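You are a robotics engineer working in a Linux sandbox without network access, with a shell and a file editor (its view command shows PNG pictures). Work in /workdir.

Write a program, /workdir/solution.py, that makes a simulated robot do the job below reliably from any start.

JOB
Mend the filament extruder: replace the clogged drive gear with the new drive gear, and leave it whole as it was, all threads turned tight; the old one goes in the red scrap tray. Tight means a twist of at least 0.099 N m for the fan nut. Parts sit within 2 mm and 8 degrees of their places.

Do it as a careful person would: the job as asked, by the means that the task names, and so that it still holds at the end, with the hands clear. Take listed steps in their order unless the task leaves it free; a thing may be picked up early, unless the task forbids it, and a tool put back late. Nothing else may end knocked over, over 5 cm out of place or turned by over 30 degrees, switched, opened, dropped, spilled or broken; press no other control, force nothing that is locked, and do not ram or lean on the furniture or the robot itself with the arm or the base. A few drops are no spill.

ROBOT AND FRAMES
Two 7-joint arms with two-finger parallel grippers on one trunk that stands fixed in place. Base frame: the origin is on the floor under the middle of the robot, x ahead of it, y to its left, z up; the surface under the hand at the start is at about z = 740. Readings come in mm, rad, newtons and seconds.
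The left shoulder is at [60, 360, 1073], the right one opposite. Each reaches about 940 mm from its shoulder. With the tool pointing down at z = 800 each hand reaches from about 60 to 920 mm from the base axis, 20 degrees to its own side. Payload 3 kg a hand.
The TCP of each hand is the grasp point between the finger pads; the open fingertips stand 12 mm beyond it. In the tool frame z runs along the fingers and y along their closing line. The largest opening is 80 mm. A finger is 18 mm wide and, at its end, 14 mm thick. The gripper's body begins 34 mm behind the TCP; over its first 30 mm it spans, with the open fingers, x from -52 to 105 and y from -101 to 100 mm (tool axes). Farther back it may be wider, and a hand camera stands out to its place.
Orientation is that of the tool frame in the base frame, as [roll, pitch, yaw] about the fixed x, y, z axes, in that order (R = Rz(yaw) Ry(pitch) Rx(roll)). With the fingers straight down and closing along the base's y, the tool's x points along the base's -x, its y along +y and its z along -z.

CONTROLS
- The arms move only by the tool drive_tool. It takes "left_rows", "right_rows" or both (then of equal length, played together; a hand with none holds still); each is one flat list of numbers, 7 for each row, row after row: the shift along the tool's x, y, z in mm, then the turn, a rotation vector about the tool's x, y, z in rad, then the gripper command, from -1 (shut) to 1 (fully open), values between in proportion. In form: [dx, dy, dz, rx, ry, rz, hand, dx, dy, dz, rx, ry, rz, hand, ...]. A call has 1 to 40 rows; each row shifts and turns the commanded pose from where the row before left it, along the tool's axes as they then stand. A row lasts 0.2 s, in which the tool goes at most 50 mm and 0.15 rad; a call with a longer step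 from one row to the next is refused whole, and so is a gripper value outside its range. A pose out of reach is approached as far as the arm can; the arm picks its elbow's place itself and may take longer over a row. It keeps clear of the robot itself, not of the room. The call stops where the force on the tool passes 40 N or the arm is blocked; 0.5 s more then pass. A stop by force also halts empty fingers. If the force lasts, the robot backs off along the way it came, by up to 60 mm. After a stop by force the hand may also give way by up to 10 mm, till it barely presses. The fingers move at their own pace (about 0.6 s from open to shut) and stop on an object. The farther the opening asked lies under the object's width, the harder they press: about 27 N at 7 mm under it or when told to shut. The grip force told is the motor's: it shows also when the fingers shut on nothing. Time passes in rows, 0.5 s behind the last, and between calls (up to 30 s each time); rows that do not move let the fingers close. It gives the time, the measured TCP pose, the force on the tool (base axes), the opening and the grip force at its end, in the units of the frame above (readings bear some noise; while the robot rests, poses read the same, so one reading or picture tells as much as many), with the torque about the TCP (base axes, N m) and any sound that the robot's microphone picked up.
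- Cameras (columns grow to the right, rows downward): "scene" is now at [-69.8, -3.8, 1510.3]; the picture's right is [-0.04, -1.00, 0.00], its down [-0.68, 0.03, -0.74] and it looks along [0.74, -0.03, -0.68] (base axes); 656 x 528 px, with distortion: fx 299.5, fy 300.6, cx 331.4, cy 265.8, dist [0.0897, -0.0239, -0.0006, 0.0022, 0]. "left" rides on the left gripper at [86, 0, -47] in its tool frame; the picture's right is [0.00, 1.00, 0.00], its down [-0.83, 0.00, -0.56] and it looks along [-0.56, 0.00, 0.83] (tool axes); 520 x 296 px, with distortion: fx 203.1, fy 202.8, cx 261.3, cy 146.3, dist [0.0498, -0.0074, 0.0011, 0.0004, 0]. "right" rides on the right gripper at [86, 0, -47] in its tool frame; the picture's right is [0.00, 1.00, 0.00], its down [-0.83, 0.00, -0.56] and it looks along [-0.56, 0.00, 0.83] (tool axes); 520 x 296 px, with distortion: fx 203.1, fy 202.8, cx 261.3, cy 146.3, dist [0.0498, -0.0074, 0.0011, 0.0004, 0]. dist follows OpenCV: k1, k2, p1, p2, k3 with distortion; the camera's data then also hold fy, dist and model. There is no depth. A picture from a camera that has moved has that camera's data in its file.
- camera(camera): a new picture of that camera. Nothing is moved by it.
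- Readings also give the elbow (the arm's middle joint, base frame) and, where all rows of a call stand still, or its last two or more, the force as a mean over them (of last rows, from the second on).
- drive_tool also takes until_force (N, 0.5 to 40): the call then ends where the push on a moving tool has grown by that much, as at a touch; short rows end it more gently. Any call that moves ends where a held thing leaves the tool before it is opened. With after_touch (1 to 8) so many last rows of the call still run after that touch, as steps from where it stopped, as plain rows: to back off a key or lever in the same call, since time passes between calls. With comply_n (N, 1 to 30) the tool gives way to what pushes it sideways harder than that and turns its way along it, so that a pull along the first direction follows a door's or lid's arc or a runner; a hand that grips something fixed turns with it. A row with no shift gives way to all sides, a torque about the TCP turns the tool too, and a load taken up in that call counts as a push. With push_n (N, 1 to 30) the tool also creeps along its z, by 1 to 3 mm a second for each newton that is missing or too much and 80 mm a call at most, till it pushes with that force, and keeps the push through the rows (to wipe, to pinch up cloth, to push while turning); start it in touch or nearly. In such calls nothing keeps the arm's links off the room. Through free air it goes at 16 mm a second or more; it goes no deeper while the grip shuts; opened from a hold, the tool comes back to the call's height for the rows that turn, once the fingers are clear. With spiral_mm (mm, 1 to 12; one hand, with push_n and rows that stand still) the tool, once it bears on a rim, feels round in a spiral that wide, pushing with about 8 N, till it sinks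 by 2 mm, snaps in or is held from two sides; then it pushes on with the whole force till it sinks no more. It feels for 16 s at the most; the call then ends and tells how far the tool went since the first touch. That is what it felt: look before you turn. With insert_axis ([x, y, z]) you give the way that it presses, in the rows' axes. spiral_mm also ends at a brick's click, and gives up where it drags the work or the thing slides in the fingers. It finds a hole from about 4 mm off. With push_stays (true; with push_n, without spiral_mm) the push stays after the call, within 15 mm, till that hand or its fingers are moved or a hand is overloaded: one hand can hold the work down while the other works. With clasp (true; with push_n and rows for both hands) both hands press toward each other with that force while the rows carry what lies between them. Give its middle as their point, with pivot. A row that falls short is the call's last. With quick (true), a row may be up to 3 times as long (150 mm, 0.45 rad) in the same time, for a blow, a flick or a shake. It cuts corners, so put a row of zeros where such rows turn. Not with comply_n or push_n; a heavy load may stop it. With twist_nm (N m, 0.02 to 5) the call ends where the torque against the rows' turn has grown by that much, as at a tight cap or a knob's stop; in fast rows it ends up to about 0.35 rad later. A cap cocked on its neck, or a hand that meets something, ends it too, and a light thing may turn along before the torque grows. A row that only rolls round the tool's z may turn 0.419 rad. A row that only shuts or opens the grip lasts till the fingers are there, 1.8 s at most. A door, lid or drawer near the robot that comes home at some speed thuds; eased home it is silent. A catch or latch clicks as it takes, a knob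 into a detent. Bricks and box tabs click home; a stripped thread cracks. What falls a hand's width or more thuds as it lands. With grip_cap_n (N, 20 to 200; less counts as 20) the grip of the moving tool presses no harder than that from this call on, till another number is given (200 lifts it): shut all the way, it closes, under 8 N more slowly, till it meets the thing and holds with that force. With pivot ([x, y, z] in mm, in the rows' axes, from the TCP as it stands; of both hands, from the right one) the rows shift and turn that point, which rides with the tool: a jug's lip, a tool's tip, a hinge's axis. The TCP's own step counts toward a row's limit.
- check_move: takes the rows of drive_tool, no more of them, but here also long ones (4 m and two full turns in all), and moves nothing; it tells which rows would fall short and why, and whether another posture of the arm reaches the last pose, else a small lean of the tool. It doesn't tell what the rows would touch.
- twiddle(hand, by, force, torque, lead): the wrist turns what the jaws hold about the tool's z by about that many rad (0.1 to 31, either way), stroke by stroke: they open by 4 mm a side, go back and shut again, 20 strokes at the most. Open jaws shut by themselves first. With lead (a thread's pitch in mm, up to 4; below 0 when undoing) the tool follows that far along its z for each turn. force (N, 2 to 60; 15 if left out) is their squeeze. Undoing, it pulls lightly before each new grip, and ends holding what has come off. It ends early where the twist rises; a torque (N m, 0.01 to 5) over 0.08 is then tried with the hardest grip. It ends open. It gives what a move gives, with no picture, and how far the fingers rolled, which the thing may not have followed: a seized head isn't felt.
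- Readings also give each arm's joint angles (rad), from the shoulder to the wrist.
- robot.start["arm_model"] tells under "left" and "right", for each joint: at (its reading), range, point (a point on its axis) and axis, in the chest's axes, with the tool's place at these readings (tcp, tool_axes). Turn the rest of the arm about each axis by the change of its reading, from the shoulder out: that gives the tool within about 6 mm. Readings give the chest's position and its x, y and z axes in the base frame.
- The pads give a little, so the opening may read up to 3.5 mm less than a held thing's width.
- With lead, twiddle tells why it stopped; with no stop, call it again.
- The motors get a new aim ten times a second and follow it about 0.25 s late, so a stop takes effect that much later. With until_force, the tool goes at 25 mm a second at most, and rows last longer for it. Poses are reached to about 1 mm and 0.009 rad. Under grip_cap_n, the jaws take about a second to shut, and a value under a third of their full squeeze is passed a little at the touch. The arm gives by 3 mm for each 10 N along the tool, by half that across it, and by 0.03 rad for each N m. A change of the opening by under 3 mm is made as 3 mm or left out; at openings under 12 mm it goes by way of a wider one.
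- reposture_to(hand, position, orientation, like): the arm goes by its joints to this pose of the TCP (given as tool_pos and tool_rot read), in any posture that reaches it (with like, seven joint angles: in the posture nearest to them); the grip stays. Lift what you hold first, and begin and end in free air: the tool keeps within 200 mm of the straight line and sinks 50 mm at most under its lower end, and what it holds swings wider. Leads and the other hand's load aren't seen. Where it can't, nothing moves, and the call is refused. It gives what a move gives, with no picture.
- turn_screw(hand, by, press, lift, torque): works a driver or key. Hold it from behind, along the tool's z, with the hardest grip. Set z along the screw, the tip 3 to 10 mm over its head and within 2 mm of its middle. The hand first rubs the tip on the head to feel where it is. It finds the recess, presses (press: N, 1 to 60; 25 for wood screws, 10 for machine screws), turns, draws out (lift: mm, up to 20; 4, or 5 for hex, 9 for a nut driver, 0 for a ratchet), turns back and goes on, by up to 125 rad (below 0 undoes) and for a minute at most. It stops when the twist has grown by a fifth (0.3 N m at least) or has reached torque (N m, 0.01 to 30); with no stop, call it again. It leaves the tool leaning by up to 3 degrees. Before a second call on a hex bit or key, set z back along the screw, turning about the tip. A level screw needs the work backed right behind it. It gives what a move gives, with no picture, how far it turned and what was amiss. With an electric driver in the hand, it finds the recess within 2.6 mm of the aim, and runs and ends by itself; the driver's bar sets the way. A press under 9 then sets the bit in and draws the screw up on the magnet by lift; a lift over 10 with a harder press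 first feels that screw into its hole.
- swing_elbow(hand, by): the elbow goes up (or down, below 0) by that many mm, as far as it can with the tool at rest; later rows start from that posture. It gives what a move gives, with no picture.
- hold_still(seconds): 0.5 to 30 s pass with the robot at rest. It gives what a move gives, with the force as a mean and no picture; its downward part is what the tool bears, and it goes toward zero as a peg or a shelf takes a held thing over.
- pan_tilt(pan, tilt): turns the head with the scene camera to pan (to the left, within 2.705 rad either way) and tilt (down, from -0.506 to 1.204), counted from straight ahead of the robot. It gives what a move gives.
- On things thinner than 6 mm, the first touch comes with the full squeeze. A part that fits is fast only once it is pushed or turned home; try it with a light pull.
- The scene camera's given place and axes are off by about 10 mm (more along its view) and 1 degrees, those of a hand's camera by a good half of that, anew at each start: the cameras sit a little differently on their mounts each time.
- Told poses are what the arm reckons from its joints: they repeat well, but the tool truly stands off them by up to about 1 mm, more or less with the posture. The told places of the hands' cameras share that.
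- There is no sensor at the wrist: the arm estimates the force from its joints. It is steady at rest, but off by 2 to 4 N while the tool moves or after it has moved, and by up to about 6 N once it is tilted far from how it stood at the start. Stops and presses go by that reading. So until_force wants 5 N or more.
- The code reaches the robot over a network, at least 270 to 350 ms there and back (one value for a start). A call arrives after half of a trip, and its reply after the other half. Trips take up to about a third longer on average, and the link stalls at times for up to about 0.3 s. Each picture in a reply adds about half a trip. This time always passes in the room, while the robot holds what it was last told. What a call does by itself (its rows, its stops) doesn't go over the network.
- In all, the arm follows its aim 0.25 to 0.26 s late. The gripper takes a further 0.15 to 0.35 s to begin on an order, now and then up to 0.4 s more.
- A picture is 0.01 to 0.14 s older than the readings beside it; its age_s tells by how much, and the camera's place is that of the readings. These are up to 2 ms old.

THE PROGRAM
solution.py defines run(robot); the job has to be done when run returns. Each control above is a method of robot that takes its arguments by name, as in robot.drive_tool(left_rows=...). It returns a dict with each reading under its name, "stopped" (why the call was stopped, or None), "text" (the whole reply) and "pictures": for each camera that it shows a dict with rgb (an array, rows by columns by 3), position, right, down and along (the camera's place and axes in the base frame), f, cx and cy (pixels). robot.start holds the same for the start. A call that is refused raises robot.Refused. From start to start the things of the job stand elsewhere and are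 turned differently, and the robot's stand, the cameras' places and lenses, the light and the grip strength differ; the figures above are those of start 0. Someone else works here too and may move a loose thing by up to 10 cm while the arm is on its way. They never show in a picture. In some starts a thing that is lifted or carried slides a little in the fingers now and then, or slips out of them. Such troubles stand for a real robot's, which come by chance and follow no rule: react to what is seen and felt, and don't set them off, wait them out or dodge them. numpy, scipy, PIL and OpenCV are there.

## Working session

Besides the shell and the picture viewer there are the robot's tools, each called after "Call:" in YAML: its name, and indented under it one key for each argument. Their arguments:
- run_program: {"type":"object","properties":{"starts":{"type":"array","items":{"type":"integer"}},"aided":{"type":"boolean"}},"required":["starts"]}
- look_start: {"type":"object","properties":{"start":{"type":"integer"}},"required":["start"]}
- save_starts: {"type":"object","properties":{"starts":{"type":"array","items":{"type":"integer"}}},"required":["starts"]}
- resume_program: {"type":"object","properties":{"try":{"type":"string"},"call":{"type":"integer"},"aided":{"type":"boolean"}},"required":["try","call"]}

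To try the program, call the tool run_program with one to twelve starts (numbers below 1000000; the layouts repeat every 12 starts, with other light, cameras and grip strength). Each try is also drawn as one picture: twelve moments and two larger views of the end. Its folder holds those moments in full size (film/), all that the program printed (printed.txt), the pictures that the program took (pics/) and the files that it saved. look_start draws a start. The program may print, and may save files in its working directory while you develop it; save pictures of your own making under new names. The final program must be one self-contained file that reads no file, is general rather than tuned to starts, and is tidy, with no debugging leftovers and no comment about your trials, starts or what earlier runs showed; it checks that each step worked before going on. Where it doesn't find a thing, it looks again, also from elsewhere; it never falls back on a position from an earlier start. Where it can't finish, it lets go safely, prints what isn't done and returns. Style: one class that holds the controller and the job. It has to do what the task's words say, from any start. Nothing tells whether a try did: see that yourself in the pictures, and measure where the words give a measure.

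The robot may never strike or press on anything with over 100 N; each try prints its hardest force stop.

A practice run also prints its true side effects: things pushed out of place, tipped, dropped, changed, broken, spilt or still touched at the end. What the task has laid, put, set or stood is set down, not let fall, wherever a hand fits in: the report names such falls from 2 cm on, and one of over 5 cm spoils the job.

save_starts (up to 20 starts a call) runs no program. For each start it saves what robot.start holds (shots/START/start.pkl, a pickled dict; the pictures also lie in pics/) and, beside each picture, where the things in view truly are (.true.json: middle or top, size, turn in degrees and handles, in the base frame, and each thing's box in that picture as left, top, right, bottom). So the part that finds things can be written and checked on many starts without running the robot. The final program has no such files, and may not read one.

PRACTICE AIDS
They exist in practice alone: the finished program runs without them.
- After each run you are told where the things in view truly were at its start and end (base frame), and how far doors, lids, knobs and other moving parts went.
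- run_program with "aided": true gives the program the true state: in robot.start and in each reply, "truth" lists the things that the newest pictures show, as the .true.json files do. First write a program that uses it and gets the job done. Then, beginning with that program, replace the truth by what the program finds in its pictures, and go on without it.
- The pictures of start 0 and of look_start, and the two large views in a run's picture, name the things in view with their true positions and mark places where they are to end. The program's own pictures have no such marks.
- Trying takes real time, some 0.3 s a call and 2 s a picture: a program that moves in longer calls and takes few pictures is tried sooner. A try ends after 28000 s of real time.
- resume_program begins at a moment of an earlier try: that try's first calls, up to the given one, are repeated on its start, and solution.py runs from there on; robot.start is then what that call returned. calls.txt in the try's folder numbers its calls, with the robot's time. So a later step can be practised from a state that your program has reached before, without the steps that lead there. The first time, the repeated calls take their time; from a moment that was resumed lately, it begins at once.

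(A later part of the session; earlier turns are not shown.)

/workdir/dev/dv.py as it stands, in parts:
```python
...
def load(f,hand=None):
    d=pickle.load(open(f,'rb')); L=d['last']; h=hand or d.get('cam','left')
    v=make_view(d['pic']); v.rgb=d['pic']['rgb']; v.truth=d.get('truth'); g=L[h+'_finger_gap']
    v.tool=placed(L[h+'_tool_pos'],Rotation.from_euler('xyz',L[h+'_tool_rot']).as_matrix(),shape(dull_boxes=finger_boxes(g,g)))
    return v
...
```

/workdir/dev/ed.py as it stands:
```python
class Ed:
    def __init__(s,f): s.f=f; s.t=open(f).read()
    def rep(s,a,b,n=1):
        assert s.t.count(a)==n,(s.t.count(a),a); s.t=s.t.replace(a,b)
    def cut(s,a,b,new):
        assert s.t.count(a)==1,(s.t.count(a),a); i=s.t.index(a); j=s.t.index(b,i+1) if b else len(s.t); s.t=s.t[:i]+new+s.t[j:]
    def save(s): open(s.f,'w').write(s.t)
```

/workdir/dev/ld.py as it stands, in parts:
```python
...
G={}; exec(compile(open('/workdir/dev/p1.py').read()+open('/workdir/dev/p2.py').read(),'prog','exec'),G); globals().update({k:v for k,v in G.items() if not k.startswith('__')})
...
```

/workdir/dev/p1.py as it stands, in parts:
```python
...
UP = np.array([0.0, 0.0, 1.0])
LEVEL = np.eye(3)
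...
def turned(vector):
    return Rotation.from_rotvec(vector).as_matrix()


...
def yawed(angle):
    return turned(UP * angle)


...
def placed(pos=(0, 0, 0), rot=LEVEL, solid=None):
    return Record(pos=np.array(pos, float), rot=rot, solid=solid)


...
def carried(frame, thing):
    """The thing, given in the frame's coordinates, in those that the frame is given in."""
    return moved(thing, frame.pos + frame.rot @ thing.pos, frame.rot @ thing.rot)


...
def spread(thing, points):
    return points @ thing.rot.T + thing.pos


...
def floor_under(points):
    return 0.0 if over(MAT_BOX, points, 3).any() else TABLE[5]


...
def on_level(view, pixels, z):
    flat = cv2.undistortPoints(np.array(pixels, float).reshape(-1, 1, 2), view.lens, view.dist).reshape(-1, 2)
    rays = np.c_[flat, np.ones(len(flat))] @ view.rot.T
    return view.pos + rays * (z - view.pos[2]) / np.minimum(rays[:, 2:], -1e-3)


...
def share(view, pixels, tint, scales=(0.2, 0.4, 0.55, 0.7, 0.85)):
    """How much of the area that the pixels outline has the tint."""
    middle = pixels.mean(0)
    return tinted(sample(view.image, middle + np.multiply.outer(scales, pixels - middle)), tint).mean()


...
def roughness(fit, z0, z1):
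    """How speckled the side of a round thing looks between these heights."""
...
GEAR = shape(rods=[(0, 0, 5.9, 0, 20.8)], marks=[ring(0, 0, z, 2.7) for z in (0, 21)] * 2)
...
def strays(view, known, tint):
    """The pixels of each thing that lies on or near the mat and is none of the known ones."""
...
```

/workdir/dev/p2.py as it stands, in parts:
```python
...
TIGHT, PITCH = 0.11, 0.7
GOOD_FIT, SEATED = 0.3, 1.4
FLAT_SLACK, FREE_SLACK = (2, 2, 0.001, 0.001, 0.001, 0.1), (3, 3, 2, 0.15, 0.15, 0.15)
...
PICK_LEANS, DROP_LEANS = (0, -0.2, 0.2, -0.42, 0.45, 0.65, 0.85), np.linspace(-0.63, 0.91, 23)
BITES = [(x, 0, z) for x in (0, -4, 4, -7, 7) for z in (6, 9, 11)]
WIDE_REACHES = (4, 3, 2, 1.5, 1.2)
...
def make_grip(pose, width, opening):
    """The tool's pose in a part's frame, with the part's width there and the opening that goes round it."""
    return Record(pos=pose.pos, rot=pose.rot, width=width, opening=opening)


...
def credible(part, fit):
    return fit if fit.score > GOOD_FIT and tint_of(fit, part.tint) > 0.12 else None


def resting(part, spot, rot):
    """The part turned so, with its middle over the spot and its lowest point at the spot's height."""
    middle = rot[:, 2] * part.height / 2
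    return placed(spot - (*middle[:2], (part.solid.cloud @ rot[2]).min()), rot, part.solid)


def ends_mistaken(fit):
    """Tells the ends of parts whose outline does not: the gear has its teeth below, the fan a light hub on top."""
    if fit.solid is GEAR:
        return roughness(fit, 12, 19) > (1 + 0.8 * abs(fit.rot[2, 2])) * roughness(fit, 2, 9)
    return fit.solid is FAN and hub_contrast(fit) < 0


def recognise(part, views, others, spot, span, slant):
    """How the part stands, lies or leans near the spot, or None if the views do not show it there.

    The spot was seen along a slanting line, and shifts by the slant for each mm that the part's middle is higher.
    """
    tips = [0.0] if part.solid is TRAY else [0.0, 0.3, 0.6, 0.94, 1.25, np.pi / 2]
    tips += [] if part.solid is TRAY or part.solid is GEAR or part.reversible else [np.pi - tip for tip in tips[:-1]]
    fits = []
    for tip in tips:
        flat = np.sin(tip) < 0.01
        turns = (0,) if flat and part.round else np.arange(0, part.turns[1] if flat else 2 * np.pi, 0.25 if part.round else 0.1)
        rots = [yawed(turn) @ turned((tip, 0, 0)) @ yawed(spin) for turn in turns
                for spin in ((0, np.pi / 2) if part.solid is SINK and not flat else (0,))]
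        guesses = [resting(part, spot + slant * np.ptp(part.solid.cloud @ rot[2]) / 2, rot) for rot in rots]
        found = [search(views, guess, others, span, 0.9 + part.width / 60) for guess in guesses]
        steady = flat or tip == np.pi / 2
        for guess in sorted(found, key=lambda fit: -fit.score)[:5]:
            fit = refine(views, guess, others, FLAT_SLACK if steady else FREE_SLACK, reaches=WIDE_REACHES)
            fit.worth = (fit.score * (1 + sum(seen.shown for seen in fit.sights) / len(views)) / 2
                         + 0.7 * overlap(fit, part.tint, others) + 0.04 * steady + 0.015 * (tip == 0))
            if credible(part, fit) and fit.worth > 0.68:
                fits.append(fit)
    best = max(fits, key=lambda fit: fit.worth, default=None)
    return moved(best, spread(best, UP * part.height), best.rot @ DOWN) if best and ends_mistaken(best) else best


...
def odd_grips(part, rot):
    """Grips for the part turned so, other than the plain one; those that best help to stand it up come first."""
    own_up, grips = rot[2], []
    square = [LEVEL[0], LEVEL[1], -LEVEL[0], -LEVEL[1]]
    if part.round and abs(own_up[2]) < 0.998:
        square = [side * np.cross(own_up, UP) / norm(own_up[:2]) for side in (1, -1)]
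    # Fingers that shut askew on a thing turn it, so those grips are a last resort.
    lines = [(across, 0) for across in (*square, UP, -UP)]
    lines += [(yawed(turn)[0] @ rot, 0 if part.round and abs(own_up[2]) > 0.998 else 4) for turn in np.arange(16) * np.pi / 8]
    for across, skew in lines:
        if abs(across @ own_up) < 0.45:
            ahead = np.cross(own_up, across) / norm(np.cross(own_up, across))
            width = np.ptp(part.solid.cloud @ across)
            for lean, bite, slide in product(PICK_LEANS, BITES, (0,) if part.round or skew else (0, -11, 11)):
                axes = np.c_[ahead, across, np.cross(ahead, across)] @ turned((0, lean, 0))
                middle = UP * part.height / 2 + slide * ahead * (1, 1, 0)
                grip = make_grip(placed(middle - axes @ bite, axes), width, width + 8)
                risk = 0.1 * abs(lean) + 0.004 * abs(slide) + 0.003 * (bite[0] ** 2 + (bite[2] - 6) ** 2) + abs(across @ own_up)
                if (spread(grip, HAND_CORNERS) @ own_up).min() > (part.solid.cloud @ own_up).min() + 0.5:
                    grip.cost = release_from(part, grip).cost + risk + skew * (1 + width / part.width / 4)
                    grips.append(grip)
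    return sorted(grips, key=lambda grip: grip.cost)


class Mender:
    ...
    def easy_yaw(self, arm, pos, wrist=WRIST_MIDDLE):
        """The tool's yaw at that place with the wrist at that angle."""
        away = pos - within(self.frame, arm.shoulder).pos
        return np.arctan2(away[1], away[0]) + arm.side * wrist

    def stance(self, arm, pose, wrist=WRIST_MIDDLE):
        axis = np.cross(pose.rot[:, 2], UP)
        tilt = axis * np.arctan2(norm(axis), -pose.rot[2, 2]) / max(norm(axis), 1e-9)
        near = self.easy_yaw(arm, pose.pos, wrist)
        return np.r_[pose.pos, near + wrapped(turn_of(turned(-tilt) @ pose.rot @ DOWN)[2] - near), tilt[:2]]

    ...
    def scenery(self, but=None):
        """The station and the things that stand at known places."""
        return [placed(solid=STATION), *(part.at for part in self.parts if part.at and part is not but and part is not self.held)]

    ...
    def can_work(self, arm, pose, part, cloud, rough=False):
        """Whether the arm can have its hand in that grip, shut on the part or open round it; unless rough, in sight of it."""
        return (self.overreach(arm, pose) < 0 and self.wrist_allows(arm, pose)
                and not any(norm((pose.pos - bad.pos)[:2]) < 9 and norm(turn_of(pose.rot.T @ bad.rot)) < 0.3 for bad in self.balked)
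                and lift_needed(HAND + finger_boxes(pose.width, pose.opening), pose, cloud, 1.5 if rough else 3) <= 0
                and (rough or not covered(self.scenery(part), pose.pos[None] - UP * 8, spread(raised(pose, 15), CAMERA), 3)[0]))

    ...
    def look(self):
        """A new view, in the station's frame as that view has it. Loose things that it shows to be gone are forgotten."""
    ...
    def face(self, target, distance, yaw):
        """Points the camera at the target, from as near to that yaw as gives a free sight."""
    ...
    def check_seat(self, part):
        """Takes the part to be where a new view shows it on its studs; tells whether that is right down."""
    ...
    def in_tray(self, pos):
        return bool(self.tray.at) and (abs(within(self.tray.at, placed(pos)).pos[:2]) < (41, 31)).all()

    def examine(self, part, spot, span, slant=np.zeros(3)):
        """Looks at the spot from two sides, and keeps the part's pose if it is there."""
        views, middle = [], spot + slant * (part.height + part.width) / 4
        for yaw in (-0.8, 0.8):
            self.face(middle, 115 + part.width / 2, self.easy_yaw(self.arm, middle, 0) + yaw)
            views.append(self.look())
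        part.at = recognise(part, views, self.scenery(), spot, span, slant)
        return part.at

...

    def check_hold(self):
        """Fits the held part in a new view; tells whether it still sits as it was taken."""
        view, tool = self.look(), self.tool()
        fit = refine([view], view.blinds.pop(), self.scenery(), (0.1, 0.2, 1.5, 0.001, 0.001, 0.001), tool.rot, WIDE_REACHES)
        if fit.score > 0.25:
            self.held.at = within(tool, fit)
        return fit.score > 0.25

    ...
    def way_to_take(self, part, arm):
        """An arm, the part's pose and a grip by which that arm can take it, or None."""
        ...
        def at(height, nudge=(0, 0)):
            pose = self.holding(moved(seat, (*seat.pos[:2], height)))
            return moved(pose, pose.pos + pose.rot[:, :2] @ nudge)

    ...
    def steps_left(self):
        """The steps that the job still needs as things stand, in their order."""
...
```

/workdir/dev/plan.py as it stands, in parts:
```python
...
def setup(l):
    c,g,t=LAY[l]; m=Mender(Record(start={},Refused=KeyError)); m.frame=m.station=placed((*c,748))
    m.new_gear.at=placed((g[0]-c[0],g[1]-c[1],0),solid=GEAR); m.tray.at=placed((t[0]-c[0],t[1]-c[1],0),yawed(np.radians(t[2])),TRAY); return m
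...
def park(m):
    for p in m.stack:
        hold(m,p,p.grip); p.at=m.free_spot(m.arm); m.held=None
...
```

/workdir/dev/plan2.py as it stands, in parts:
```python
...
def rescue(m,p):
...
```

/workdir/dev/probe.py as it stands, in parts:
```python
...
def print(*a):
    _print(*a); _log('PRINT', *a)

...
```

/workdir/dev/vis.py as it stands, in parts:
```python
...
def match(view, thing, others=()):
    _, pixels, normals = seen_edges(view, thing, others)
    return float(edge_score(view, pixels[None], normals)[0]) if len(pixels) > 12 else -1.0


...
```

View /tmp/a.png

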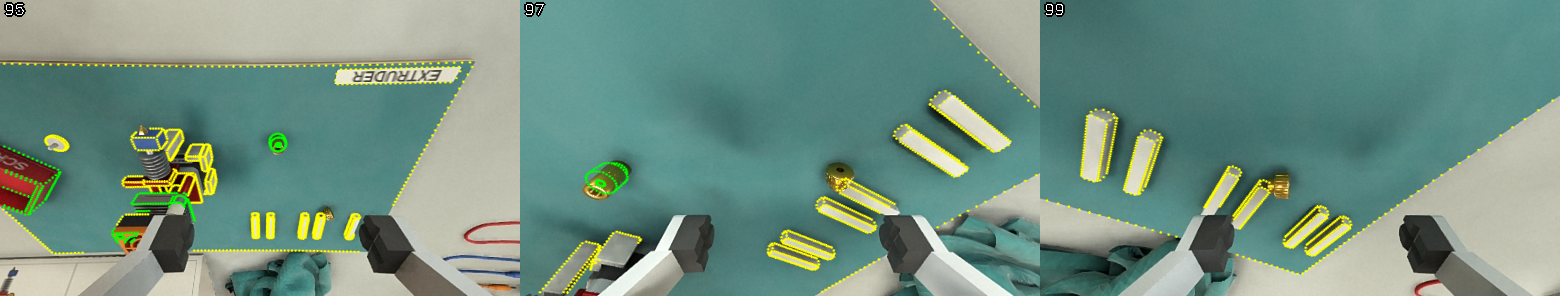

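```bash
cd /workdir/dev; python - <<'E'
from ed import Ed
e=Ed('p2.py')
e.rep('''    """Tells the ends of parts whose outline does not: the gear has its teeth below, the fan a light hub on top."""
    if fit.solid is GEAR:
        return roughness(fit, 12, 19) > (1 + 0.8 * abs(fit.rot[2, 2])) * roughness(fit, 2, 9)''','''    """Tells the ends of parts whose outline does not: a lying gear by its teeth, the fan by the light hub on its top."""
    if fit.solid is GEAR:
        return fit.rot[2, 2] < 0.8 and roughness(fit, 12, 19) > roughness(fit, 2, 9)''')
e.rep("if credible(part, fit) and fit.worth > 0.68:","if credible(part, fit) and fit.worth > WEAK_MATCH:")
e.rep("GOOD_FIT, SEATED = 0.3, 1.4","GOOD_FIT, SEATED, WEAK_MATCH, SURE_MATCH = 0.3, 1.4, 0.68, 0.95")
e.cut('    def examine(','    def check_hold','''    def examine(self, part, spot, span, slant):
        """Looks at the spot from two sides; gives the part's pose if it is there."""
        views, middle = [], spot + slant * (part.height + part.width) / 4
        for yaw in (-0.8, 0.8):
            self.face(middle, 115 + part.width / 2, self.easy_yaw(self.arm, middle, 0) + yaw)
            views.append(self.look())
        return recognise(part, views, self.scenery(), spot, span, slant)

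    def likely_places(self, part):
        """Unknown things near the part's last place and all over the mat, then the tray and the top of the extruder."""
        for target, distance, yaw in [(part.last, 220, 0), *(((0, y, 0), 300, yaw) for yaw in (0, -1.2, 1.2) for y in (130, -130))]:
            self.face(np.array(target, float), distance, yaw)
            view = self.look()
            odd = [(share(view, pixels, part.tint), on_level(view, pixels, 0).mean(0))
                   for pixels in strays(view, self.scenery(), part.tint)]
            for likeness, spot in sorted(odd, key=lambda each: -each[0])[:3]:
                slant = (view.pos - spot) * (1, 1, 0) / view.pos[2]
                if likeness > 0.1:
                    yield spot + (slant + UP) * floor_under(spot + slant * part.height / 2), 8 + part.width / 4, slant
        if self.tray.at:
            yield self.tray.at.pos + UP * 4, 42 - part.width / 2, np.zeros(3)
        tops = [each.seat.pos[2] + each.height for each in self.stack if each.seated and not each.round]
        yield UP * max(tops, default=40), 22, np.zeros(3)

    def find(self, part):
        """Searches till a sure match shows, and failing that takes the best one."""
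        if part.seat and norm(part.last) < 40:
            self.check_seat(part)
        if part.at:
            return
        matches = []
        for fit in filter(None, (self.examine(part, *place) for place in self.likely_places(part))):
            matches.append(fit)
            if fit.worth > SURE_MATCH:
                break
        if not matches:
            raise RuntimeError(f"the {part.name} is nowhere to be seen")
        part.at = max(matches, key=lambda fit: fit.worth)

''')
e.save()
E
cat plan2.py; sed -n 1,200p mock.py
```

```text
from plan import *
def rescue(m,p):
    out=[]
    for k in range(6):
        w=m.way_to_take(p,m.worker)
        if not w: return out+['NOPICK']
        if w[2] is p.grip: return out+['ok'+w[0].name[0]]
        m.arm=w[0]; hold(m,p,w[2]); R=release_from(p,w[2])
        try: s=m.free_spot(m.arm)
        except RuntimeError: m.held=None; return out+['NOSPOT']
        m.held=None; mid=spread(s,UP*p.height/2); rot=s.rot@R.rot.T@R.rest
        if p.reversible and rot[2,2]<-.9: rot=LEVEL
        p.at=resting(p,mid*(1,1,0),rot); out.append('%s%.1f'%(m.arm.name[0],R.cost))
    return out+['LOOP']
if __name__=='__main__':
  rng=np.random.default_rng(int(sys.argv[1])); T=time.time()
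  while time.time()-T<float(sys.argv[2]):
    l=rng.integers(12); m=setup(l); home=m.new_gear.at; park(m); m.old_gear.at=None; m.old_gear.seated=False
    for p in m.rebuild:
        frm=p.at.pos.copy(); cloud=m.cloud(p)
        while True:
            spot=frm*rng.uniform(0.25,1)+np.r_[rng.normal(size=2)*22,0]; spot[2]=floor_under(spot)
            tip=rng.choice([np.pi/2,np.pi/2,np.pi,0]) if p.round and p.solid is not GEAR else np.pi/2 if p.round else rng.choice([0,0,np.pi])
            if p.reversible and tip==np.pi: tip=0
            p.at=resting(p,spot,yawed(rng.uniform(0,6.3))@turned((tip,0,0))); pts=spread(p.at,p.solid.cloud)
            if norm(cloud[:,None,:2]-pts[None,::3,:2],axis=2).min()>2 and not m.in_tray(spot) and norm(spot[:2])>30: break
        t=time.time(); r=rescue(m,p); print(l,p.name,spot[:2].round().astype(int).tolist(),'tip %.1f'%tip,p.at.rot[:2,2].round(1) if r[0]=='NOPICK' else '',r,'%.0fs'%(time.time()-t),flush=True)
        m.arm=m.worker; p.at=p.seat; p.seated=True
"""Kinematic stand-in for logic tests."""
import sys, os, pickle, numpy as np
sys.path.insert(0,'/workdir/dev')
from p1 import *
LAY={0:((765,130),(662,105),(809,-56,110)),1:((765,30),(735,122),(769,-177,20)),2:((715,-20),(616,-11),(706,-225,70)),3:((715,30),(664,-64),(746,-99,30)),
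4:((665,130),(566,-12),(664,-77,60)),5:((715,80),(648,-102),(785,-100,10)),6:((715,30),(620,-147),(825,21,70)),7:((715,30),(674,-184),(785,-150,80)),
8:((715,30),(659,100),(794,-92,0)),9:((715,130),(621,-3),(736,-22,90)),10:((665,30),(566,-53),(727,-100,0)),11:((715,180),(637,73),(744,-21,50))}
HANDB=[(-23,23,-102,102,-66,-36),(-32,32,-102,102,-105,-60),(-53,-25,-18,18,-82,-43),(72,106,-14,14,-70,-33),(30,80,-8,8,-100,-50),(-50,50,-92,92,-160,-105)]
CAM=placed((86,0,-47),turned(turn_of(np.array([[0,1,0],[-.828,0,-.561],[-.561,0,.828]]).T)))
class Refused(Exception): pass
def render(cam,things,C):
    u,v=np.meshgrid(np.arange(520.),np.arange(296.)); rays=np.c_[(u.ravel()-260)/203,(v.ravel()-148)/203,np.ones(u.size)]@cam.rot.T
    rz=np.minimum(rays[:,2],-1e-3); depth=(748.5-cam.pos[2])/rz; P=cam.pos+rays*depth[:,None]-C
    img=np.where(((P[:,0]>-108.4)&(P[:,0]<187.8)&(abs(P[:,1])<257.8))[:,None],[60.,115,115],[160.,158,150])
    img[(P[:,0]>-105)&(P[:,0]<-92.5)&(P[:,1]>149.6)&(P[:,1]<250.2)]=200
    view=Record(pos=cam.pos,rot=cam.rot,dist=np.zeros(5),lens=np.array([[203,0,260],[0,203,148],[0,0,1.]]),image=img.reshape(296,520,3)); idx=np.arange(u.size).reshape(296,520)
    for t in things:
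        eye=(cam.pos-t.pos)@t.rot
        for prim in [*t.solid.boxes,*t.solid.rods]:
            b=np.array(prim if len(prim)==6 else (prim[0]-prim[2],prim[0]+prim[2],prim[1]-prim[2],prim[1]+prim[2],*prim[3:]),float)
            px=project(view,spread(t,np.array([(x,y,z) for x in b[:2] for y in b[2:4] for z in b[4:]]))); lo=px.min(0).clip(0,600).astype(int); hi=(px.max(0)+2).clip(0,600).astype(int)
            I=idx[lo[1]:hi[1],lo[0]:hi[0]].ravel()
            if not len(I): continue
            r=rays[I]@t.rot; r=np.where(abs(r)<1e-9,1e-9,r); a,c=(b[0::2]-eye)/r,(b[1::2]-eye)/r; A,B=np.minimum(a,c),np.maximum(a,c)
            if len(prim)==5:
                o=eye[:2]-prim[:2]; f=(r[:,:2]**2).sum(1); h=r[:,:2]@o; d=h*h-f*(o@o-prim[2]**2); s=np.sqrt(d.clip(0)); A[:,0]=A[:,1]=(-h-s)/f; B[:,0]=B[:,1]=(s-h)/f
            e=A.max(1); ok=(e<B.min(1))&(e>0)&(e<depth[I]); col=np.array(t.colour,float)
            if t.solid is STATION and b[0]==-69.6: col=np.array([50.,70,160])
            depth[I[ok]]=e[ok]; img[I[ok]]=col*np.array([.6,.8,1])[A.argmax(1)[ok]][:,None]
    img=img.reshape(296,520,3).astype(np.float32)
    for t in things:
        for x,y,r,z in getattr(t,'discs',()):
            c=spread(t,np.array([[x,y,z+.3]]))
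            if t.rot[:,2]@(cam.pos-c[0])>0 and not covered(things,c,cam.pos,-.1)[0]:
                cv2.fillPoly(img,[np.round(project(view,spread(t,ring(x,y,z,r)[:,:3]))*16).clip(-1e5,1e5).astype(np.int32)],tuple(k if r in(13.7,9.2,4.7) else .3*k+(150 if t.solid is FAN else 0) for k in t.colour),8,4)
    return (cv2.GaussianBlur(img,(0,0),.6)+np.random.randn(296,520,3)*1.5).clip(0,255).astype(np.uint8)
class Mock:
    Refused=Refused
    def __init__(s,start,drops=(),seed=0):
        c,g,t=LAY[start%12]; s.C=np.array([*c,748.]); s.t=0; s.hits=0; s.drops=dict(drops); s.lifts=0; s.rng=np.random.default_rng(seed); s.fall=None
        def P(name,solid,pos,col,w,h,discs=(),rot=LEVEL):
            return Record(name=name,solid=solid,pos=s.C+pos,rot=rot,colour=col,w=w,h=h,discs=discs,thread=39. if solid is NUT else None)
        four=lambda z:[(15.5*a,15.5*b,2.2,z) for a,b in CORNERS]
        s.parts=[*(P('fan nut',NUT,(x,y,99),(220,190,70),16,13,[(0,0,2.1,13)]) for x,y in STUDS),P('fan guard',GUARD,(0,0,94),(170,70,20),40,5,four(5)+[(0,0,r,5) for r in(17.2,13.7,11.7,9.2,7.2,4.7)]),
            P('cooling fan',FAN,(0,0,84),(45,45,45),40,10,four(10)+[(0,0,7.3,10)]),*(P('spacer',SPACER,(x,y,74),(225,222,210),12,10,[(0,0,2.3,10)]) for x,y in STUDS),
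            P('heat sink',SINK,(0,0,63),(120,120,120),40,11,[(x,y,2.3,11) for x,y in STUDS]),P('clogged',GEAR,(0,0,40),(100,55,30),12,21,[(0,0,2.7,21)]),
            P('new gear',GEAR,(g[0]-c[0],g[1]-c[1],0),(220,190,70),12,21,[(0,0,2.7,21)]),P('scrap tray',TRAY,(t[0]-c[0],t[1]-c[1],0),(170,30,35),90,22,rot=yawed(np.radians(t[2])))]
        s.station=Record(solid=STATION,pos=s.C,rot=LEVEL,colour=(190,190,185))
        s.h={n:Record(tool=placed((530,250*k,1080),DOWN),gap=80.,side=k,held=None,q7=0.2,sh=np.array([60,360*k,1073.]),err=s.rng.normal(size=6)*[3,3,8,.008,.008,.008]) for n,k in(('left',1),('right',-1))}
        s.start={**s.reply(),'pictures':{n:s.camera(n)['pictures'][n] for n in s.h}}
    def reply(s,stopped=None):
        r={'time':round(s.t,1),'stopped':stopped,'text':str(stopped or 'time')}
        for n,h in s.h.items(): r.update({n+'_tool_pos':list(map(float,h.tool.pos.round(1))),n+'_tool_rot':list(Rotation.from_matrix(h.tool.rot).as_euler('xyz')),n+'_finger_gap':h.gap,n+'_contact_force':0,n+'_grip_force':0,n+'_joint angles':[0]*6+[round(h.q7,2)]})
        return r
    def camera(s,camera):
        h=s.h[camera]; told=carried(h.tool,CAM); f=placed(h.tool.pos,h.tool.rot,shape(dull_boxes=finger_boxes(h.gap+1,h.gap-1))); f.colour=(50,50,50)
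        rgb=render(corrected(told,h.err),[s.station,*s.parts,f],s.C)
        return {'pictures':{camera:dict(rgb=rgb,position=told.pos,right=told.rot[:,0],down=told.rot[:,1],along=told.rot[:,2],f=203,fy=203,cx=260,cy=148,dist=np.zeros(5))},
                'truth':[dict(name=p.name,centre=spread(p,UP*p.h/2),tilt=round(np.degrees(np.arccos(p.rot[2,2].clip(-1,1))))) for p in s.parts]}
    def settle(s,p):
        k=np.argmax(abs(p.rot[2])); a=p.rot[:,k]*np.sign(p.rot[2,k]); mid=spread(p,UP*p.h/2)
        if p.w<20 and k!=2: a=UP-p.rot[:,2]*p.rot[2,2]; a/=norm(a)
        R=turned(np.cross(a,UP)/max(norm(np.cross(a,UP)),1e-9)*np.arccos(a[2].clip(-1,1))); p.rot=R@p.rot; p.pos=mid-p.rot[:,2]*p.h/2; o=p.pos-s.C
        if o[2]>35 and norm(o[:2])<25:
            if p.solid is GEAR and o[2]<50: p.pos[2]=788
            return
        inside=(abs(within(s.parts[-1],p).pos[:2])<(41,31)).all(); low=spread(p,p.solid.cloud)[:,2].min(); z=752 if inside else 748 if -110<o[0]<190 and abs(o[1])<260 else 740
        if low-z>4: print('   MOCK fall',p.name,round(low-z,1))
        p.pos=p.pos+UP*(z-low)
    def drive_tool(s,left_rows=None,right_rows=None,**k):
        h=s.h['left' if left_rows else 'right']; rows=np.reshape(left_rows or right_rows,(-1,7)); s.t+=.8
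        assert len(rows)<=40
        for r in rows:
            roll=not r[:5].any(); assert norm(r[:3])<=50 and norm(r[3:6])<=(.419 if roll else .15),r
            s.t+=.2; w=(r[6]+1)*40
            if h.held and w>h.held.w: s.settle(h.held); h.held=None
            if not h.held:
                h.gap=w
                for p in s.parts[:-1]:
                    q=spread(within(h.tool,p),p.solid.cloud); m=(q.min(0)+q.max(0))/2
                    if w<p.w and abs(m[1])<5 and q[:,0].min()<7 and q[:,0].max()>-7 and q[:,2].min()<10.5 and q[:,2].max()>-8:
                        p.pos=p.pos-h.tool.rot[:,1]*m[1]*(p.pos[2]<780); h.held=p; h.rel=within(h.tool,p); h.gap=round(np.ptp(q[:,1])-.8,1); h.z0=h.tool.pos[2]; h.counted=False; break
            new=carried(h.tool,placed(r[:3],turned(r[3:6]))); p=h.held
            wr=within(new,placed(h.sh)).pos+UP*207
            if np.hypot(norm(wr[:2])-88,wr[2])>716: print('   MOCK out of reach',new.pos); continue
            if p and p.thread is not None and p.pos[2]>840 and norm(abs(p.pos-s.C)[:2]-15.5)<1.5 and p.pos[2]<852.5:
                p.thread=float(np.clip(p.thread+r[5],0,39))
                if p.thread>0: new.pos[2]=h.tool.pos[2]; p.pos[2]=851.3-4.3*p.thread/39; h.rel=within(new,p)
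            h.tool=new; yaw=np.arctan2(new.rot[1,1],new.rot[0,1])-np.pi/2; h.q7+=wrapped(h.side*(yaw-np.arctan2(*(new.pos-h.sh)[1::-1]))-h.q7)
            if not -3.65<h.q7<2.08: print('   MOCK wrist',h.q7)
            if p:
                c=carried(new,h.rel); p.pos,p.rot=c.pos,c.rot
                if not h.counted and new.pos[2]>h.z0+10:
                    h.counted=True; s.lifts+=1
                if h.counted and s.lifts in s.drops and abs(r[:2]).sum()>3:
                    xy,rv=s.drops.pop(s.lifts); p.rot=turned(rv); p.pos=s.C+(*xy,5)-p.rot[:,2]*p.h/2; s.settle(p); h.held=None; h.gap=0.; print('   MOCK drop',p.name,xy,rv); return s.reply('the held thing left the tool')
            near=np.vstack([spread(t,t.solid.cloud) for t in [s.station,*s.parts] if t is not p]); loc=(near-new.pos)@new.rot; own=np.vstack([spread(t,t.solid.cloud) for t in [s.station,*s.parts] if t is not p])
            for b in np.array(HANDB+finger_boxes(h.gap+2,h.gap),float):
                ins=((loc>b[0::2]+.6)&(loc<b[1::2]-.6)).all(1)
                low=new.pos[2]+np.minimum(b[0::2]*new.rot[2],b[1::2]*new.rot[2]).sum()
                if ins.any() or low<(747.5 if new.pos[0]-s.C[0]>-125 and abs(new.pos[1]-s.C[1])<275 else 739.5): s.hits+=1; print('   MOCK HIT',b,(near[ins][:1]-s.C),(new.pos-s.C).round(1),round(low,1))
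        return s.reply()
    def twiddle(s,hand,by,**k):
        h=s.h[hand]; s.t+=15; p=min(s.parts[:2],key=lambda p:norm(p.pos-h.tool.pos)); p.thread=min(39,p.thread+by); p.pos[2]=851.3-4.3*p.thread/39
        return s.reply('the twist at the wrist rose to the torque asked for' if p.thread==39 else None)
    def report(s):
        print('t',round(s.t),'hits',s.hits,[(p.name,(p.pos-s.C).round(1).tolist(),round(p.rot[2,2],2)) for p in s.parts[:-1]],'in tray',within(s.parts[-1],s.parts[7]).pos.round(1))
def main(start,drops=(),seed=0,src='/workdir/solution.py'):
    os.makedirs(f'/tmp/mock{start}',exist_ok=True); os.chdir(f'/tmp/mock{start}')
    G={}; exec(compile(open(src).read(),src,'exec'),G); m=Mock(start,drops,seed); G['run'](m); m.report(); return m
if __name__=='__main__': main(int(sys.argv[1]),eval(sys.argv[2]) if len(sys.argv)>2 else ())
```

```bash
cd /workdir/dev; cat plan.py | head -30; cat > t8.py <<'E'
from plan2 import *
import glob,pickle
for d,k in (('019_start33',7),('019_start34',None)):
    fs=sorted(glob.glob('../runs/%s/state_*.pkl'%d),key=lambda f:int(f.split('_')[-1][:-4])); S=pickle.load(open(fs[-1],'rb'))
    m=setup(int(d[-2:])%12); G['_restore'](m,S); p=m.steps_left()[0][1]; print(d,p.name,p.at.pos,p.at.rot[:,2]); w=m.way_to_take(p,m.worker)
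    print(w and (w[0].name,m.stance(w[0],carried(w[1],w[2])),w[2].cost)); print(rescue(m,p))
E
python t8.py
```

```text
import sys,time; sys.path.insert(0,'/workdir/dev')
from ld import *
from mock import LAY
def setup(l):
    c,g,t=LAY[l]; m=Mender(Record(start={},Refused=KeyError)); m.frame=m.station=placed((*c,748))
    m.new_gear.at=placed((g[0]-c[0],g[1]-c[1],0),solid=GEAR); m.tray.at=placed((t[0]-c[0],t[1]-c[1],0),yawed(np.radians(t[2])),TRAY); return m
def hold(m,p,grip): m.held,m.grip,p.at,p.seated=p,grip,placed(inverse(grip).pos,inverse(grip).rot,p.solid),False
def park(m):
    for p in m.stack:
        hold(m,p,p.grip); p.at=m.free_spot(m.arm); m.held=None
if __name__=='__main__':
  for l in range(12):
    m=setup(l); park(m); print(l,[tuple(p.at.pos[:2].round().astype(int).tolist()) for p in m.stack]); out=[]
    for p in m.rebuild:
        p.at=resting(p,np.array((0,95.,0)) if p is not m.new_gear else p.at.pos,yawed(1.0)@turned((np.pi/2 if p.round else np.pi,0,0)))
        w=m.way_to_take(p,m.arm)
        if not w: out.append(p.name[:6]+' NOPICK')
        else:
            m.arm=w[0]; hold(m,p,w[2]); c,_,d=release_from(p,w[2])
            try: s=m.free_spot(m.arm); st=m.stance(m.arm,carried(s,w[2])); out.append('%s %s c%.2f d%.0f (%d,%d) y%.1f'%(p.name[:6],m.arm.name[0],c,d,*s.pos[:2],st[3]))
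            except RuntimeError: out.append(p.name[:6]+' NOSPOT')
        m.held=None; m.arm=m.arms[0]; p.at=p.seat; p.seated=True
    print('    ',' | '.join(out))
019_start33 clogged gear [  5.38 -38.09   3.15] [ 0.02 -0.01  1.  ]
None
['NOPICK']
019_start34 spacer [-15.18  34.27   0.01] [0. 0. 1.]
None
['NOPICK']
```

```bash
cd /workdir/dev; python - <<'E'
from ed import Ed
e=Ed('p2.py')
e.rep("BITES = [(x, 0, z) for x in (0, -4, 4, -7, 7) for z in (6, 9, 11)]","BITES = [(x, 0, z) for z in (6, 9, 11, 13) for x in (0, -4, 4, -7, 7)]")
e.rep('''    own_up, grips = rot[2], []
    square = [LEVEL[0], LEVEL[1], -LEVEL[0], -LEVEL[1]]
    if part.round and abs(own_up[2]) < 0.998:
        square = [side * np.cross(own_up, UP) / norm(own_up[:2]) for side in (1, -1)]
''','''    own_up, grips, bites = rot[2], [], BITES
    square = [LEVEL[0], LEVEL[1], -LEVEL[0], -LEVEL[1]]
    if part.round and abs(own_up[2]) < 0.998:
        square = [side * np.cross(own_up, UP) / norm(own_up[:2]) for side in (1, -1)]
        bites = [bite for bite in BITES if bite[2] < 12]
''')
e.rep("product(PICK_LEANS, BITES, (0,)","product(PICK_LEANS, bites, (0,)")
e.save()
E
python t8.py; cat > plan3.py <<'E'
from plan2 import *
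rng=np.random.default_rng(int(sys.argv[1])); T=time.time()
while time.time()-T<float(sys.argv[2]):
    l=rng.integers(12); m=setup(l); park(m); m.old_gear.at=None; m.old_gear.seated=False
    for p in m.rebuild:
        cloud=m.cloud(p)
        while True:
            a=rng.uniform(-0.3,2.6); spot=np.array((np.cos(a),np.sin(a),0))*rng.uniform(30,65)
            tip=rng.choice([np.pi/2,np.pi/2,0]) if p.round and p.solid is not GEAR else np.pi/2 if p.round else 0
            p.at=resting(p,spot,yawed(rng.uniform(0,6.3))@turned((tip,0,0))); pts=spread(p.at,p.solid.cloud)
            if abs(pts[:,:2]).max(1).min()>27.6 and norm(cloud[:,None,:2]-pts[None,::3,:2],axis=2).min()>1 and not m.in_tray(spot): break
        t=time.time(); w=m.way_to_take(p,m.worker); print(l,p.name,spot[:2].round().astype(int).tolist(),'gap %.0f'%(abs(pts[:,:2]).max(1).min()-27.4),'tip %.1f'%tip,p.at.rot[:2,2].round(1),'NOPICK' if not w else 'ok %.1f'%getattr(w[2],'cost',-1),'%.0fs'%(time.time()-t),flush=True)
        p.at=p.seat; p.seated=True
E
python plan3.py 1 280 > /tmp/c0.txt & python plan3.py 2 280 > /tmp/c1.txt; wait; cat /tmp/c0.txt /tmp/c1.txt | wc -l; grep -h NOPICK /tmp/c0.txt /tmp/c1.txt | sort -k2,3
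```

```text
019_start33 clogged gear [  5.38 -38.09   3.15] [ 0.02 -0.01  1.  ]
None
['NOPICK']
019_start34 spacer [-15.18  34.27   0.01] [0. 0. 1.]
None
['NOPICK']
344
1 fan [55, 17] gap 4 tip 0.0 [0. 0.] NOPICK 1s
1 fan [56, -11] gap 7 tip 0.0 [0. 0.] NOPICK 1s
3 fan [56, 13] gap 1 tip 0.0 [0. 0.] NOPICK 3s
2 fan [64, 4] gap 11 tip 0.0 [0. 0.] NOPICK 2s
0 fan guard [61, -14] gap 11 tip 0.0 [0. 0.] NOPICK 1s
1 fan guard [64, 4] gap 10 tip 0.0 [0. 0.] NOPICK 0s
2 fan guard [62, 8] gap 6 tip 0.0 [0. 0.] NOPICK 1s
3 fan guard [58, 5] gap 4 tip 0.0 [0. 0.] NOPICK 1s
3 fan guard [62, 18] gap 13 tip 0.0 [0. 0.] NOPICK 1s
3 fan guard [63, 17] gap 14 tip 0.0 [0. 0.] NOPICK 1s
5 fan guard [55, 10] gap 7 tip 0.0 [0. 0.] NOPICK 2s
5 fan guard [64, -9] gap 11 tip 0.0 [0. 0.] NOPICK 2s
8 fan guard [60, 0] gap 4 tip 0.0 [0. 0.] NOPICK 1s
9 fan guard [50, 21] gap 2 tip 0.0 [0. 0.] NOPICK 2s
9 fan guard [58, -15] gap 4 tip 0.0 [0. 0.] NOPICK 3s
0 fan nut [-44, 32] gap 8 tip 1.6 [-0.3  1. ] NOPICK 3s
0 fan nut [16, 40] gap 5 tip 1.6 [-1.   0.1] NOPICK 3s
0 fan nut [23, 40] gap 5 tip 0.0 [0. 0.] NOPICK 3s
0 fan nut [60, -16] gap 24 tip 1.6 [ 0.9 -0.5] NOPICK 1s
0 fan nut [60, 5] gap 25 tip 1.6 [0.9 0.5] NOPICK 1s
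0 fan nut [63, -7] gap 27 tip 1.6 [-0.3 -0.9] NOPICK 1s
1 fan nut [-19, 44] gap 8 tip 0.0 [0. 0.] NOPICK 4s
1 fan nut [38, 42] gap 7 tip 0.0 [0. 0.] NOPICK 2s
1 fan nut [39, 38] gap 6 tip 1.6 [ 0.8 -0.5] NOPICK 1s
1 fan nut [43, -6] gap 8 tip 0.0 [0. 0.] NOPICK 1s
1 fan nut [44, 4] gap 9 tip 0.0 [0. 0.] NOPICK 1s
10 fan nut [-27, 37] gap 3 tip 1.6 [-0.9 -0.4] NOPICK 6s
10 fan nut [-6, 41] gap 7 tip 1.6 [-0.2  1. ] NOPICK 6s
10 fan nut [55, 1] gap 19 tip 0.0 [0. 0.] NOPICK 5s
11 fan nut [-28, 35] gap 2 tip 1.6 [ 0.1 -1. ] NOPICK 4s
11 fan nut [-30, 37] gap 2 tip 0.0 [0. 0.] NOPICK 4s
11 fan nut [8, 44] gap 8 tip 1.6 [-1. -0.] NOPICK 4s
2 fan nut [20, 38] gap 3 tip 1.6 [1. 0.] NOPICK 5s
2 fan nut [37, -1] gap 1 tip 0.0 [0. 0.] NOPICK 4s
2 fan nut [46, 5] gap 10 tip 1.6 [ 0.6 -0.8] NOPICK 3s
2 fan nut [47, 0] gap 10 tip 1.6 [-0.8  0.6] NOPICK 3s
3 fan nut [-20, 37] gap 2 tip 1.6 [0.7 0.7] NOPICK 5s
3 fan nut [33, 34] gap 1 tip 1.6 [0. 1.] NOPICK 4s
3 fan nut [39, 35] gap 5 tip 1.6 [0.7 0.7] NOPICK 3s
3 fan nut [40, 20] gap 3 tip 1.6 [-0.8  0.6] NOPICK 3s
4 fan nut [4, 37] gap 2 tip 0.0 [0. 0.] NOPICK 5s
5 fan nut [-2, 36] gap 0 tip 0.0 [0. 0.] NOPICK 5s
5 fan nut [-7, 36] gap 1 tip 1.6 [-0.7  0.7] NOPICK 4s
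5 fan nut [35, 33] gap 1 tip 1.6 [ 0.8 -0.6] NOPICK 3s
5 fan nut [43, 14] gap 8 tip 1.6 [0.9 0.3] NOPICK 3s
7 fan nut [2, 42] gap 7 tip 0.0 [0. 0.] NOPICK 5s
7 fan nut [51, 11] gap 17 tip 1.6 [ 1. -0.] NOPICK 3s
7 fan nut [58, 4] gap 21 tip 1.6 [-0.9 -0.5] NOPICK 2s
8 fan nut [-32, 42] gap 6 tip 1.6 [-0.3 -1. ] NOPICK 6s
8 fan nut [-37, 26] gap 1 tip 1.6 [ 0.2 -1. ] NOPICK 6s
8 fan nut [38, -6] gap 1 tip 1.6 [-0.4  0.9] NOPICK 4s
8 fan nut [4, 39] gap 4 tip 0.0 [0. 0.] NOPICK 5s
8 fan nut [61, -13] gap 23 tip 1.6 [-0.7  0.8] NOPICK 2s
9 fan nut [44, 3] gap 9 tip 1.6 [ 0.5 -0.9] NOPICK 3s
9 fan nut [47, 21] gap 12 tip 0.0 [0. 0.] NOPICK 3s
0 heat sink [56, 13] gap 5 tip 0.0 [0. 0.] NOPICK 2s
0 heat sink [56, 21] gap 2 tip 0.0 [0. 0.] NOPICK 2s
0 heat sink [63, 10] gap 7 tip 0.0 [0. 0.] NOPICK 1s
3 heat sink [53, 2] gap 3 tip 0.0 [0. 0.] NOPICK 4s
8 heat sink [60, -10] gap 5 tip 0.0 [0. 0.] NOPICK 2s
9 heat sink [55, -11] gap 3 tip 0.0 [0. 0.] NOPICK 4s
0 new gear [39, -10] gap 6 tip 1.6 [ 0. -1.] NOPICK 1s
0 new gear [55, 0] gap 16 tip 1.6 [ 1.  -0.3] NOPICK 1s
0 new gear [55, 20] gap 16 tip 1.6 [0.7 0.7] NOPICK 1s
0 new gear [6, 36] gap 2 tip 1.6 [-1.   0.1] NOPICK 2s
0 new gear [63, -8] gap 25 tip 1.6 [ 1.  -0.1] NOPICK 1s
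3 new gear [40, 2] gap 1 tip 1.6 [-1.  -0.1] NOPICK 2s
5 new gear [-41, 29] gap 3 tip 1.6 [-1.  -0.1] NOPICK 3s
6 new gear [-22, 41] gap 6 tip 1.6 [1.  0.1] NOPICK 3s
7 new gear [-4, 41] gap 2 tip 1.6 [-0.8 -0.7] NOPICK 3s
7 new gear [39, 12] gap 3 tip 1.6 [0.2 1. ] NOPICK 2s
8 new gear [-10, 46] gap 9 tip 1.6 [-0.9  0.4] NOPICK 3s
8 new gear [-31, 34] gap 7 tip 1.6 [-0.7 -0.7] NOPICK 4s
9 new gear [-21, 43] gap 5 tip 1.6 [0.8 0.7] NOPICK 2s
10 spacer [-11, 44] gap 10 tip 0.0 [0. 0.] NOPICK 6s
5 spacer [-13, 41] gap 6 tip 1.6 [-0.7 -0.7] NOPICK 3s
9 spacer [-13, 38] gap 3 tip 1.6 [-0.9  0.5] NOPICK 2s
5 spacer [-17, 39] gap 6 tip 0.0 [0. 0.] NOPICK 4s
9 spacer [-19, 40] gap 7 tip 0.0 [0. 0.] NOPICK 3s
1 spacer [-2, 44] gap 9 tip 1.6 [-0.6  0.8] NOPICK 2s
0 spacer [-20, 35] gap 1 tip 1.6 [ 1.  -0.1] NOPICK 2s
3 spacer [-33, 31] gap 1 tip 1.6 [ 0.9 -0.3] NOPICK 4s
8 spacer [-35, 23] gap 2 tip 0.0 [0. 0.] NOPICK 5s
0 spacer [-36, 31] gap 3 tip 0.0 [0. 0.] NOPICK 3s
3 spacer [-42, 30] gap 8 tip 1.6 [-0.2 -1. ] NOPICK 4s
9 spacer [-43, 30] gap 8 tip 1.6 [0.8 0.6] NOPICK 3s
6 spacer [0, 40] gap 5 tip 1.6 [-1.   0.2] NOPICK 3s
0 spacer [16, 39] gap 5 tip 1.6 [-1.   0.1] NOPICK 2s
0 spacer [18, 34] gap 0 tip 0.0 [0. 0.] NOPICK 3s
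0 spacer [2, 35] gap 1 tip 1.6 [ 1.  -0.2] NOPICK 2s
0 spacer [20, 36] gap 2 tip 0.0 [0. 0.] NOPICK 3s
4 spacer [20, 34] gap 0 tip 0.0 [0. 0.] NOPICK 3s
8 spacer [24, 34] gap 1 tip 1.6 [ 1.  -0.1] NOPICK 2s
1 spacer [25, 37] gap 4 tip 0.0 [0. 0.] NOPICK 2s
3 spacer [25, 36] gap 2 tip 0.0 [0. 0.] NOPICK 4s
5 spacer [25, 40] gap 5 tip 1.6 [-0.7  0.7] NOPICK 2s
7 spacer [3, 39] gap 4 tip 1.6 [0.6 0.8] NOPICK 3s
11 spacer [34, -8] gap 1 tip 0.0 [0. 0.] NOPICK 3s
1 spacer [35, -8] gap 2 tip 0.0 [0. 0.] NOPICK 1s
10 spacer [35, 0] gap 2 tip 0.0 [0. 0.] NOPICK 5s
3 spacer [36, -4] gap 1 tip 1.6 [ 0.5 -0.9] NOPICK 2s
7 spacer [36, 29] gap 2 tip 1.6 [0.1 1. ] NOPICK 2s
9 spacer [36, 31] gap 3 tip 0.0 [0. 0.] NOPICK 3s
1 spacer [37, 5] gap 3 tip 0.0 [0. 0.] NOPICK 1s
10 spacer [37, 12] gap 2 tip 1.6 [0.6 0.8] NOPICK 3s
7 spacer [38, 2] gap 4 tip 0.0 [0. 0.] NOPICK 3s
1 spacer [39, 38] gap 8 tip 1.6 [-0.8 -0.6] NOPICK 1s
10 spacer [39, -6] gap 4 tip 1.6 [-0.8  0.5] NOPICK 4s
6 spacer [39, 13] gap 6 tip 0.0 [0. 0.] NOPICK 3s
2 spacer [44, -9] gap 11 tip 1.6 [-1.   0.1] NOPICK 2s
9 spacer [44, 23] gap 11 tip 0.0 [0. 0.] NOPICK 3s
0 spacer [45, -12] gap 11 tip 0.0 [0. 0.] NOPICK 2s
0 spacer [47, 12] gap 13 tip 1.6 [-0.2 -1. ] NOPICK 1s
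3 spacer [47, 9] gap 12 tip 1.6 [ 0.7 -0.7] NOPICK 2s
7 spacer [47, 18] gap 11 tip 1.6 [0.7 0.7] NOPICK 2s
0 spacer [49, 15] gap 14 tip 1.6 [-0.5  0.9] NOPICK 1s
9 spacer [49, 1] gap 14 tip 1.6 [-0.7  0.7] NOPICK 2s
9 spacer [50, -6] gap 16 tip 0.0 [0. 0.] NOPICK 4s
2 spacer [51, 29] gap 17 tip 0.0 [0. 0.] NOPICK 2s
8 spacer [51, -4] gap 16 tip 1.6 [ 0.5 -0.9] NOPICK 2s
9 spacer [51, 6] gap 16 tip 1.6 [-0.9 -0.4] NOPICK 2s
7 spacer [52, 20] gap 18 tip 1.6 [-0.2 -1. ] NOPICK 2s
3 spacer [56, -15] gap 22 tip 0.0 [0. 0.] NOPICK 2s
3 spacer [56, -4] gap 23 tip 0.0 [0. 0.] NOPICK 2s
1 spacer [57, 5] gap 24 tip 0.0 [0. 0.] NOPICK 1s
3 spacer [60, -10] gap 26 tip 1.6 [-1.   0.2] NOPICK 1s
8 spacer [60, -5] gap 25 tip 1.6 [0.9 0.4] NOPICK 1s
3 spacer [63, 8] gap 28 tip 1.6 [0.6 0.8] NOPICK 1s
10 spacer [8, 34] gap 1 tip 0.0 [0. 0.] NOPICK 5s
```

```bash
cd /workdir/dev; cat > plan4.py <<'E'
from plan2 import *
import re,ast
L=[l for f in ('/tmp/c0.txt','/tmp/c1.txt') for l in open(f) if 'NOPICK' in l][int(sys.argv[1])::2]
for ln in L:
    k=re.match(r'(\d+) (.*) \[(.*), (.*)\] gap (\S+) tip (\S+) \[(.*)\]',ln); l=int(k[1]); m=setup(l); park(m); m.old_gear.at=None; m.old_gear.seated=False
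    for p in m.rebuild:
        if p.name==k[2]: break
        p.at=p.seat; p.seated=True
    if not p.round: continue
    ax=np.array(k[7].split(),float); tip=float(k[6])>1
    p.at=resting(p,np.array((float(k[3]),float(k[4]),0)),yawed(np.arctan2(ax[1],ax[0])+np.pi/2)@turned((np.pi/2,0,0)) if tip else LEVEL)
    cloud=m.cloud(p); grips=odd_grips(p,p.at.rot); out='NO'
    for aside in (0,14,-14,28,-28):
        for g,arm in product(grips,m.arms):
            h=make_grip(placed(g.pos+g.rot[:,1]*aside,g.rot),g.width,g.opening+2*abs(aside))
            if m.can_work(arm,carried(p.at,h),p,cloud,True): out='ok aside %d cost %.1f'%(aside,g.cost); break
        if out!='NO': break
    print(ln[:55].split('NOPICK')[0],out,flush=True)
E
timeout 560 python plan4.py 0 > /tmp/d0.txt & timeout 560 python plan4.py 1 > /tmp/d1.txt; wait; cat /tmp/d0.txt /tmp/d1.txt | awk '{print ($NF=="NO")?"NO":"ok"}' | sort | uniq -c; grep -h "NO$" /tmp/d0.txt /tmp/d1.txt | sed 's/.*\[\(-\?[0-9]*, -\?[0-9]*\)\] gap \([0-9]*\) tip \(...\).*/(\1) \3/' | tr '\n' ';'
```

```text
     40 NO
     61 ok
(63, -7) 1.6;(58, 4) 1.6;(47, 0) 1.6;(57, 5) 0.0;(-7, 36) 1.6;(38, 2) 0.0;(4, 39) 0.0;(44, 4) 0.0;(-35, 23) 0.0;(-37, 26) 1.6;(63, -8) 1.6;(39, -6) 1.6;(-6, 41) 1.6;(40, 20) 1.6;(56, -4) 0.0;(36, -4) 1.6;(46, 5) 1.6;(35, 0) 0.0;(40, 2) 1.6;(39, -10) 1.6;(3, 39) 1.6;(39, 13) 0.0;(35, -8) 0.0;(4, 37) 0.0;(37, 5) 0.0;(60, -5) 1.6;(38, -6) 1.6;(25, 37) 0.0;(43, -6) 0.0;(-2, 36) 0.0;(2, 35) 1.6;(60, 5) 1.6;(8, 34) 0.0;(60, -10) 1.6;(56, -15) 0.0;(60, -16) 1.6;(37, -1) 0.0;(44, 3) 1.6;(39, 38) 1.6;(51, -4) 1.6;
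```

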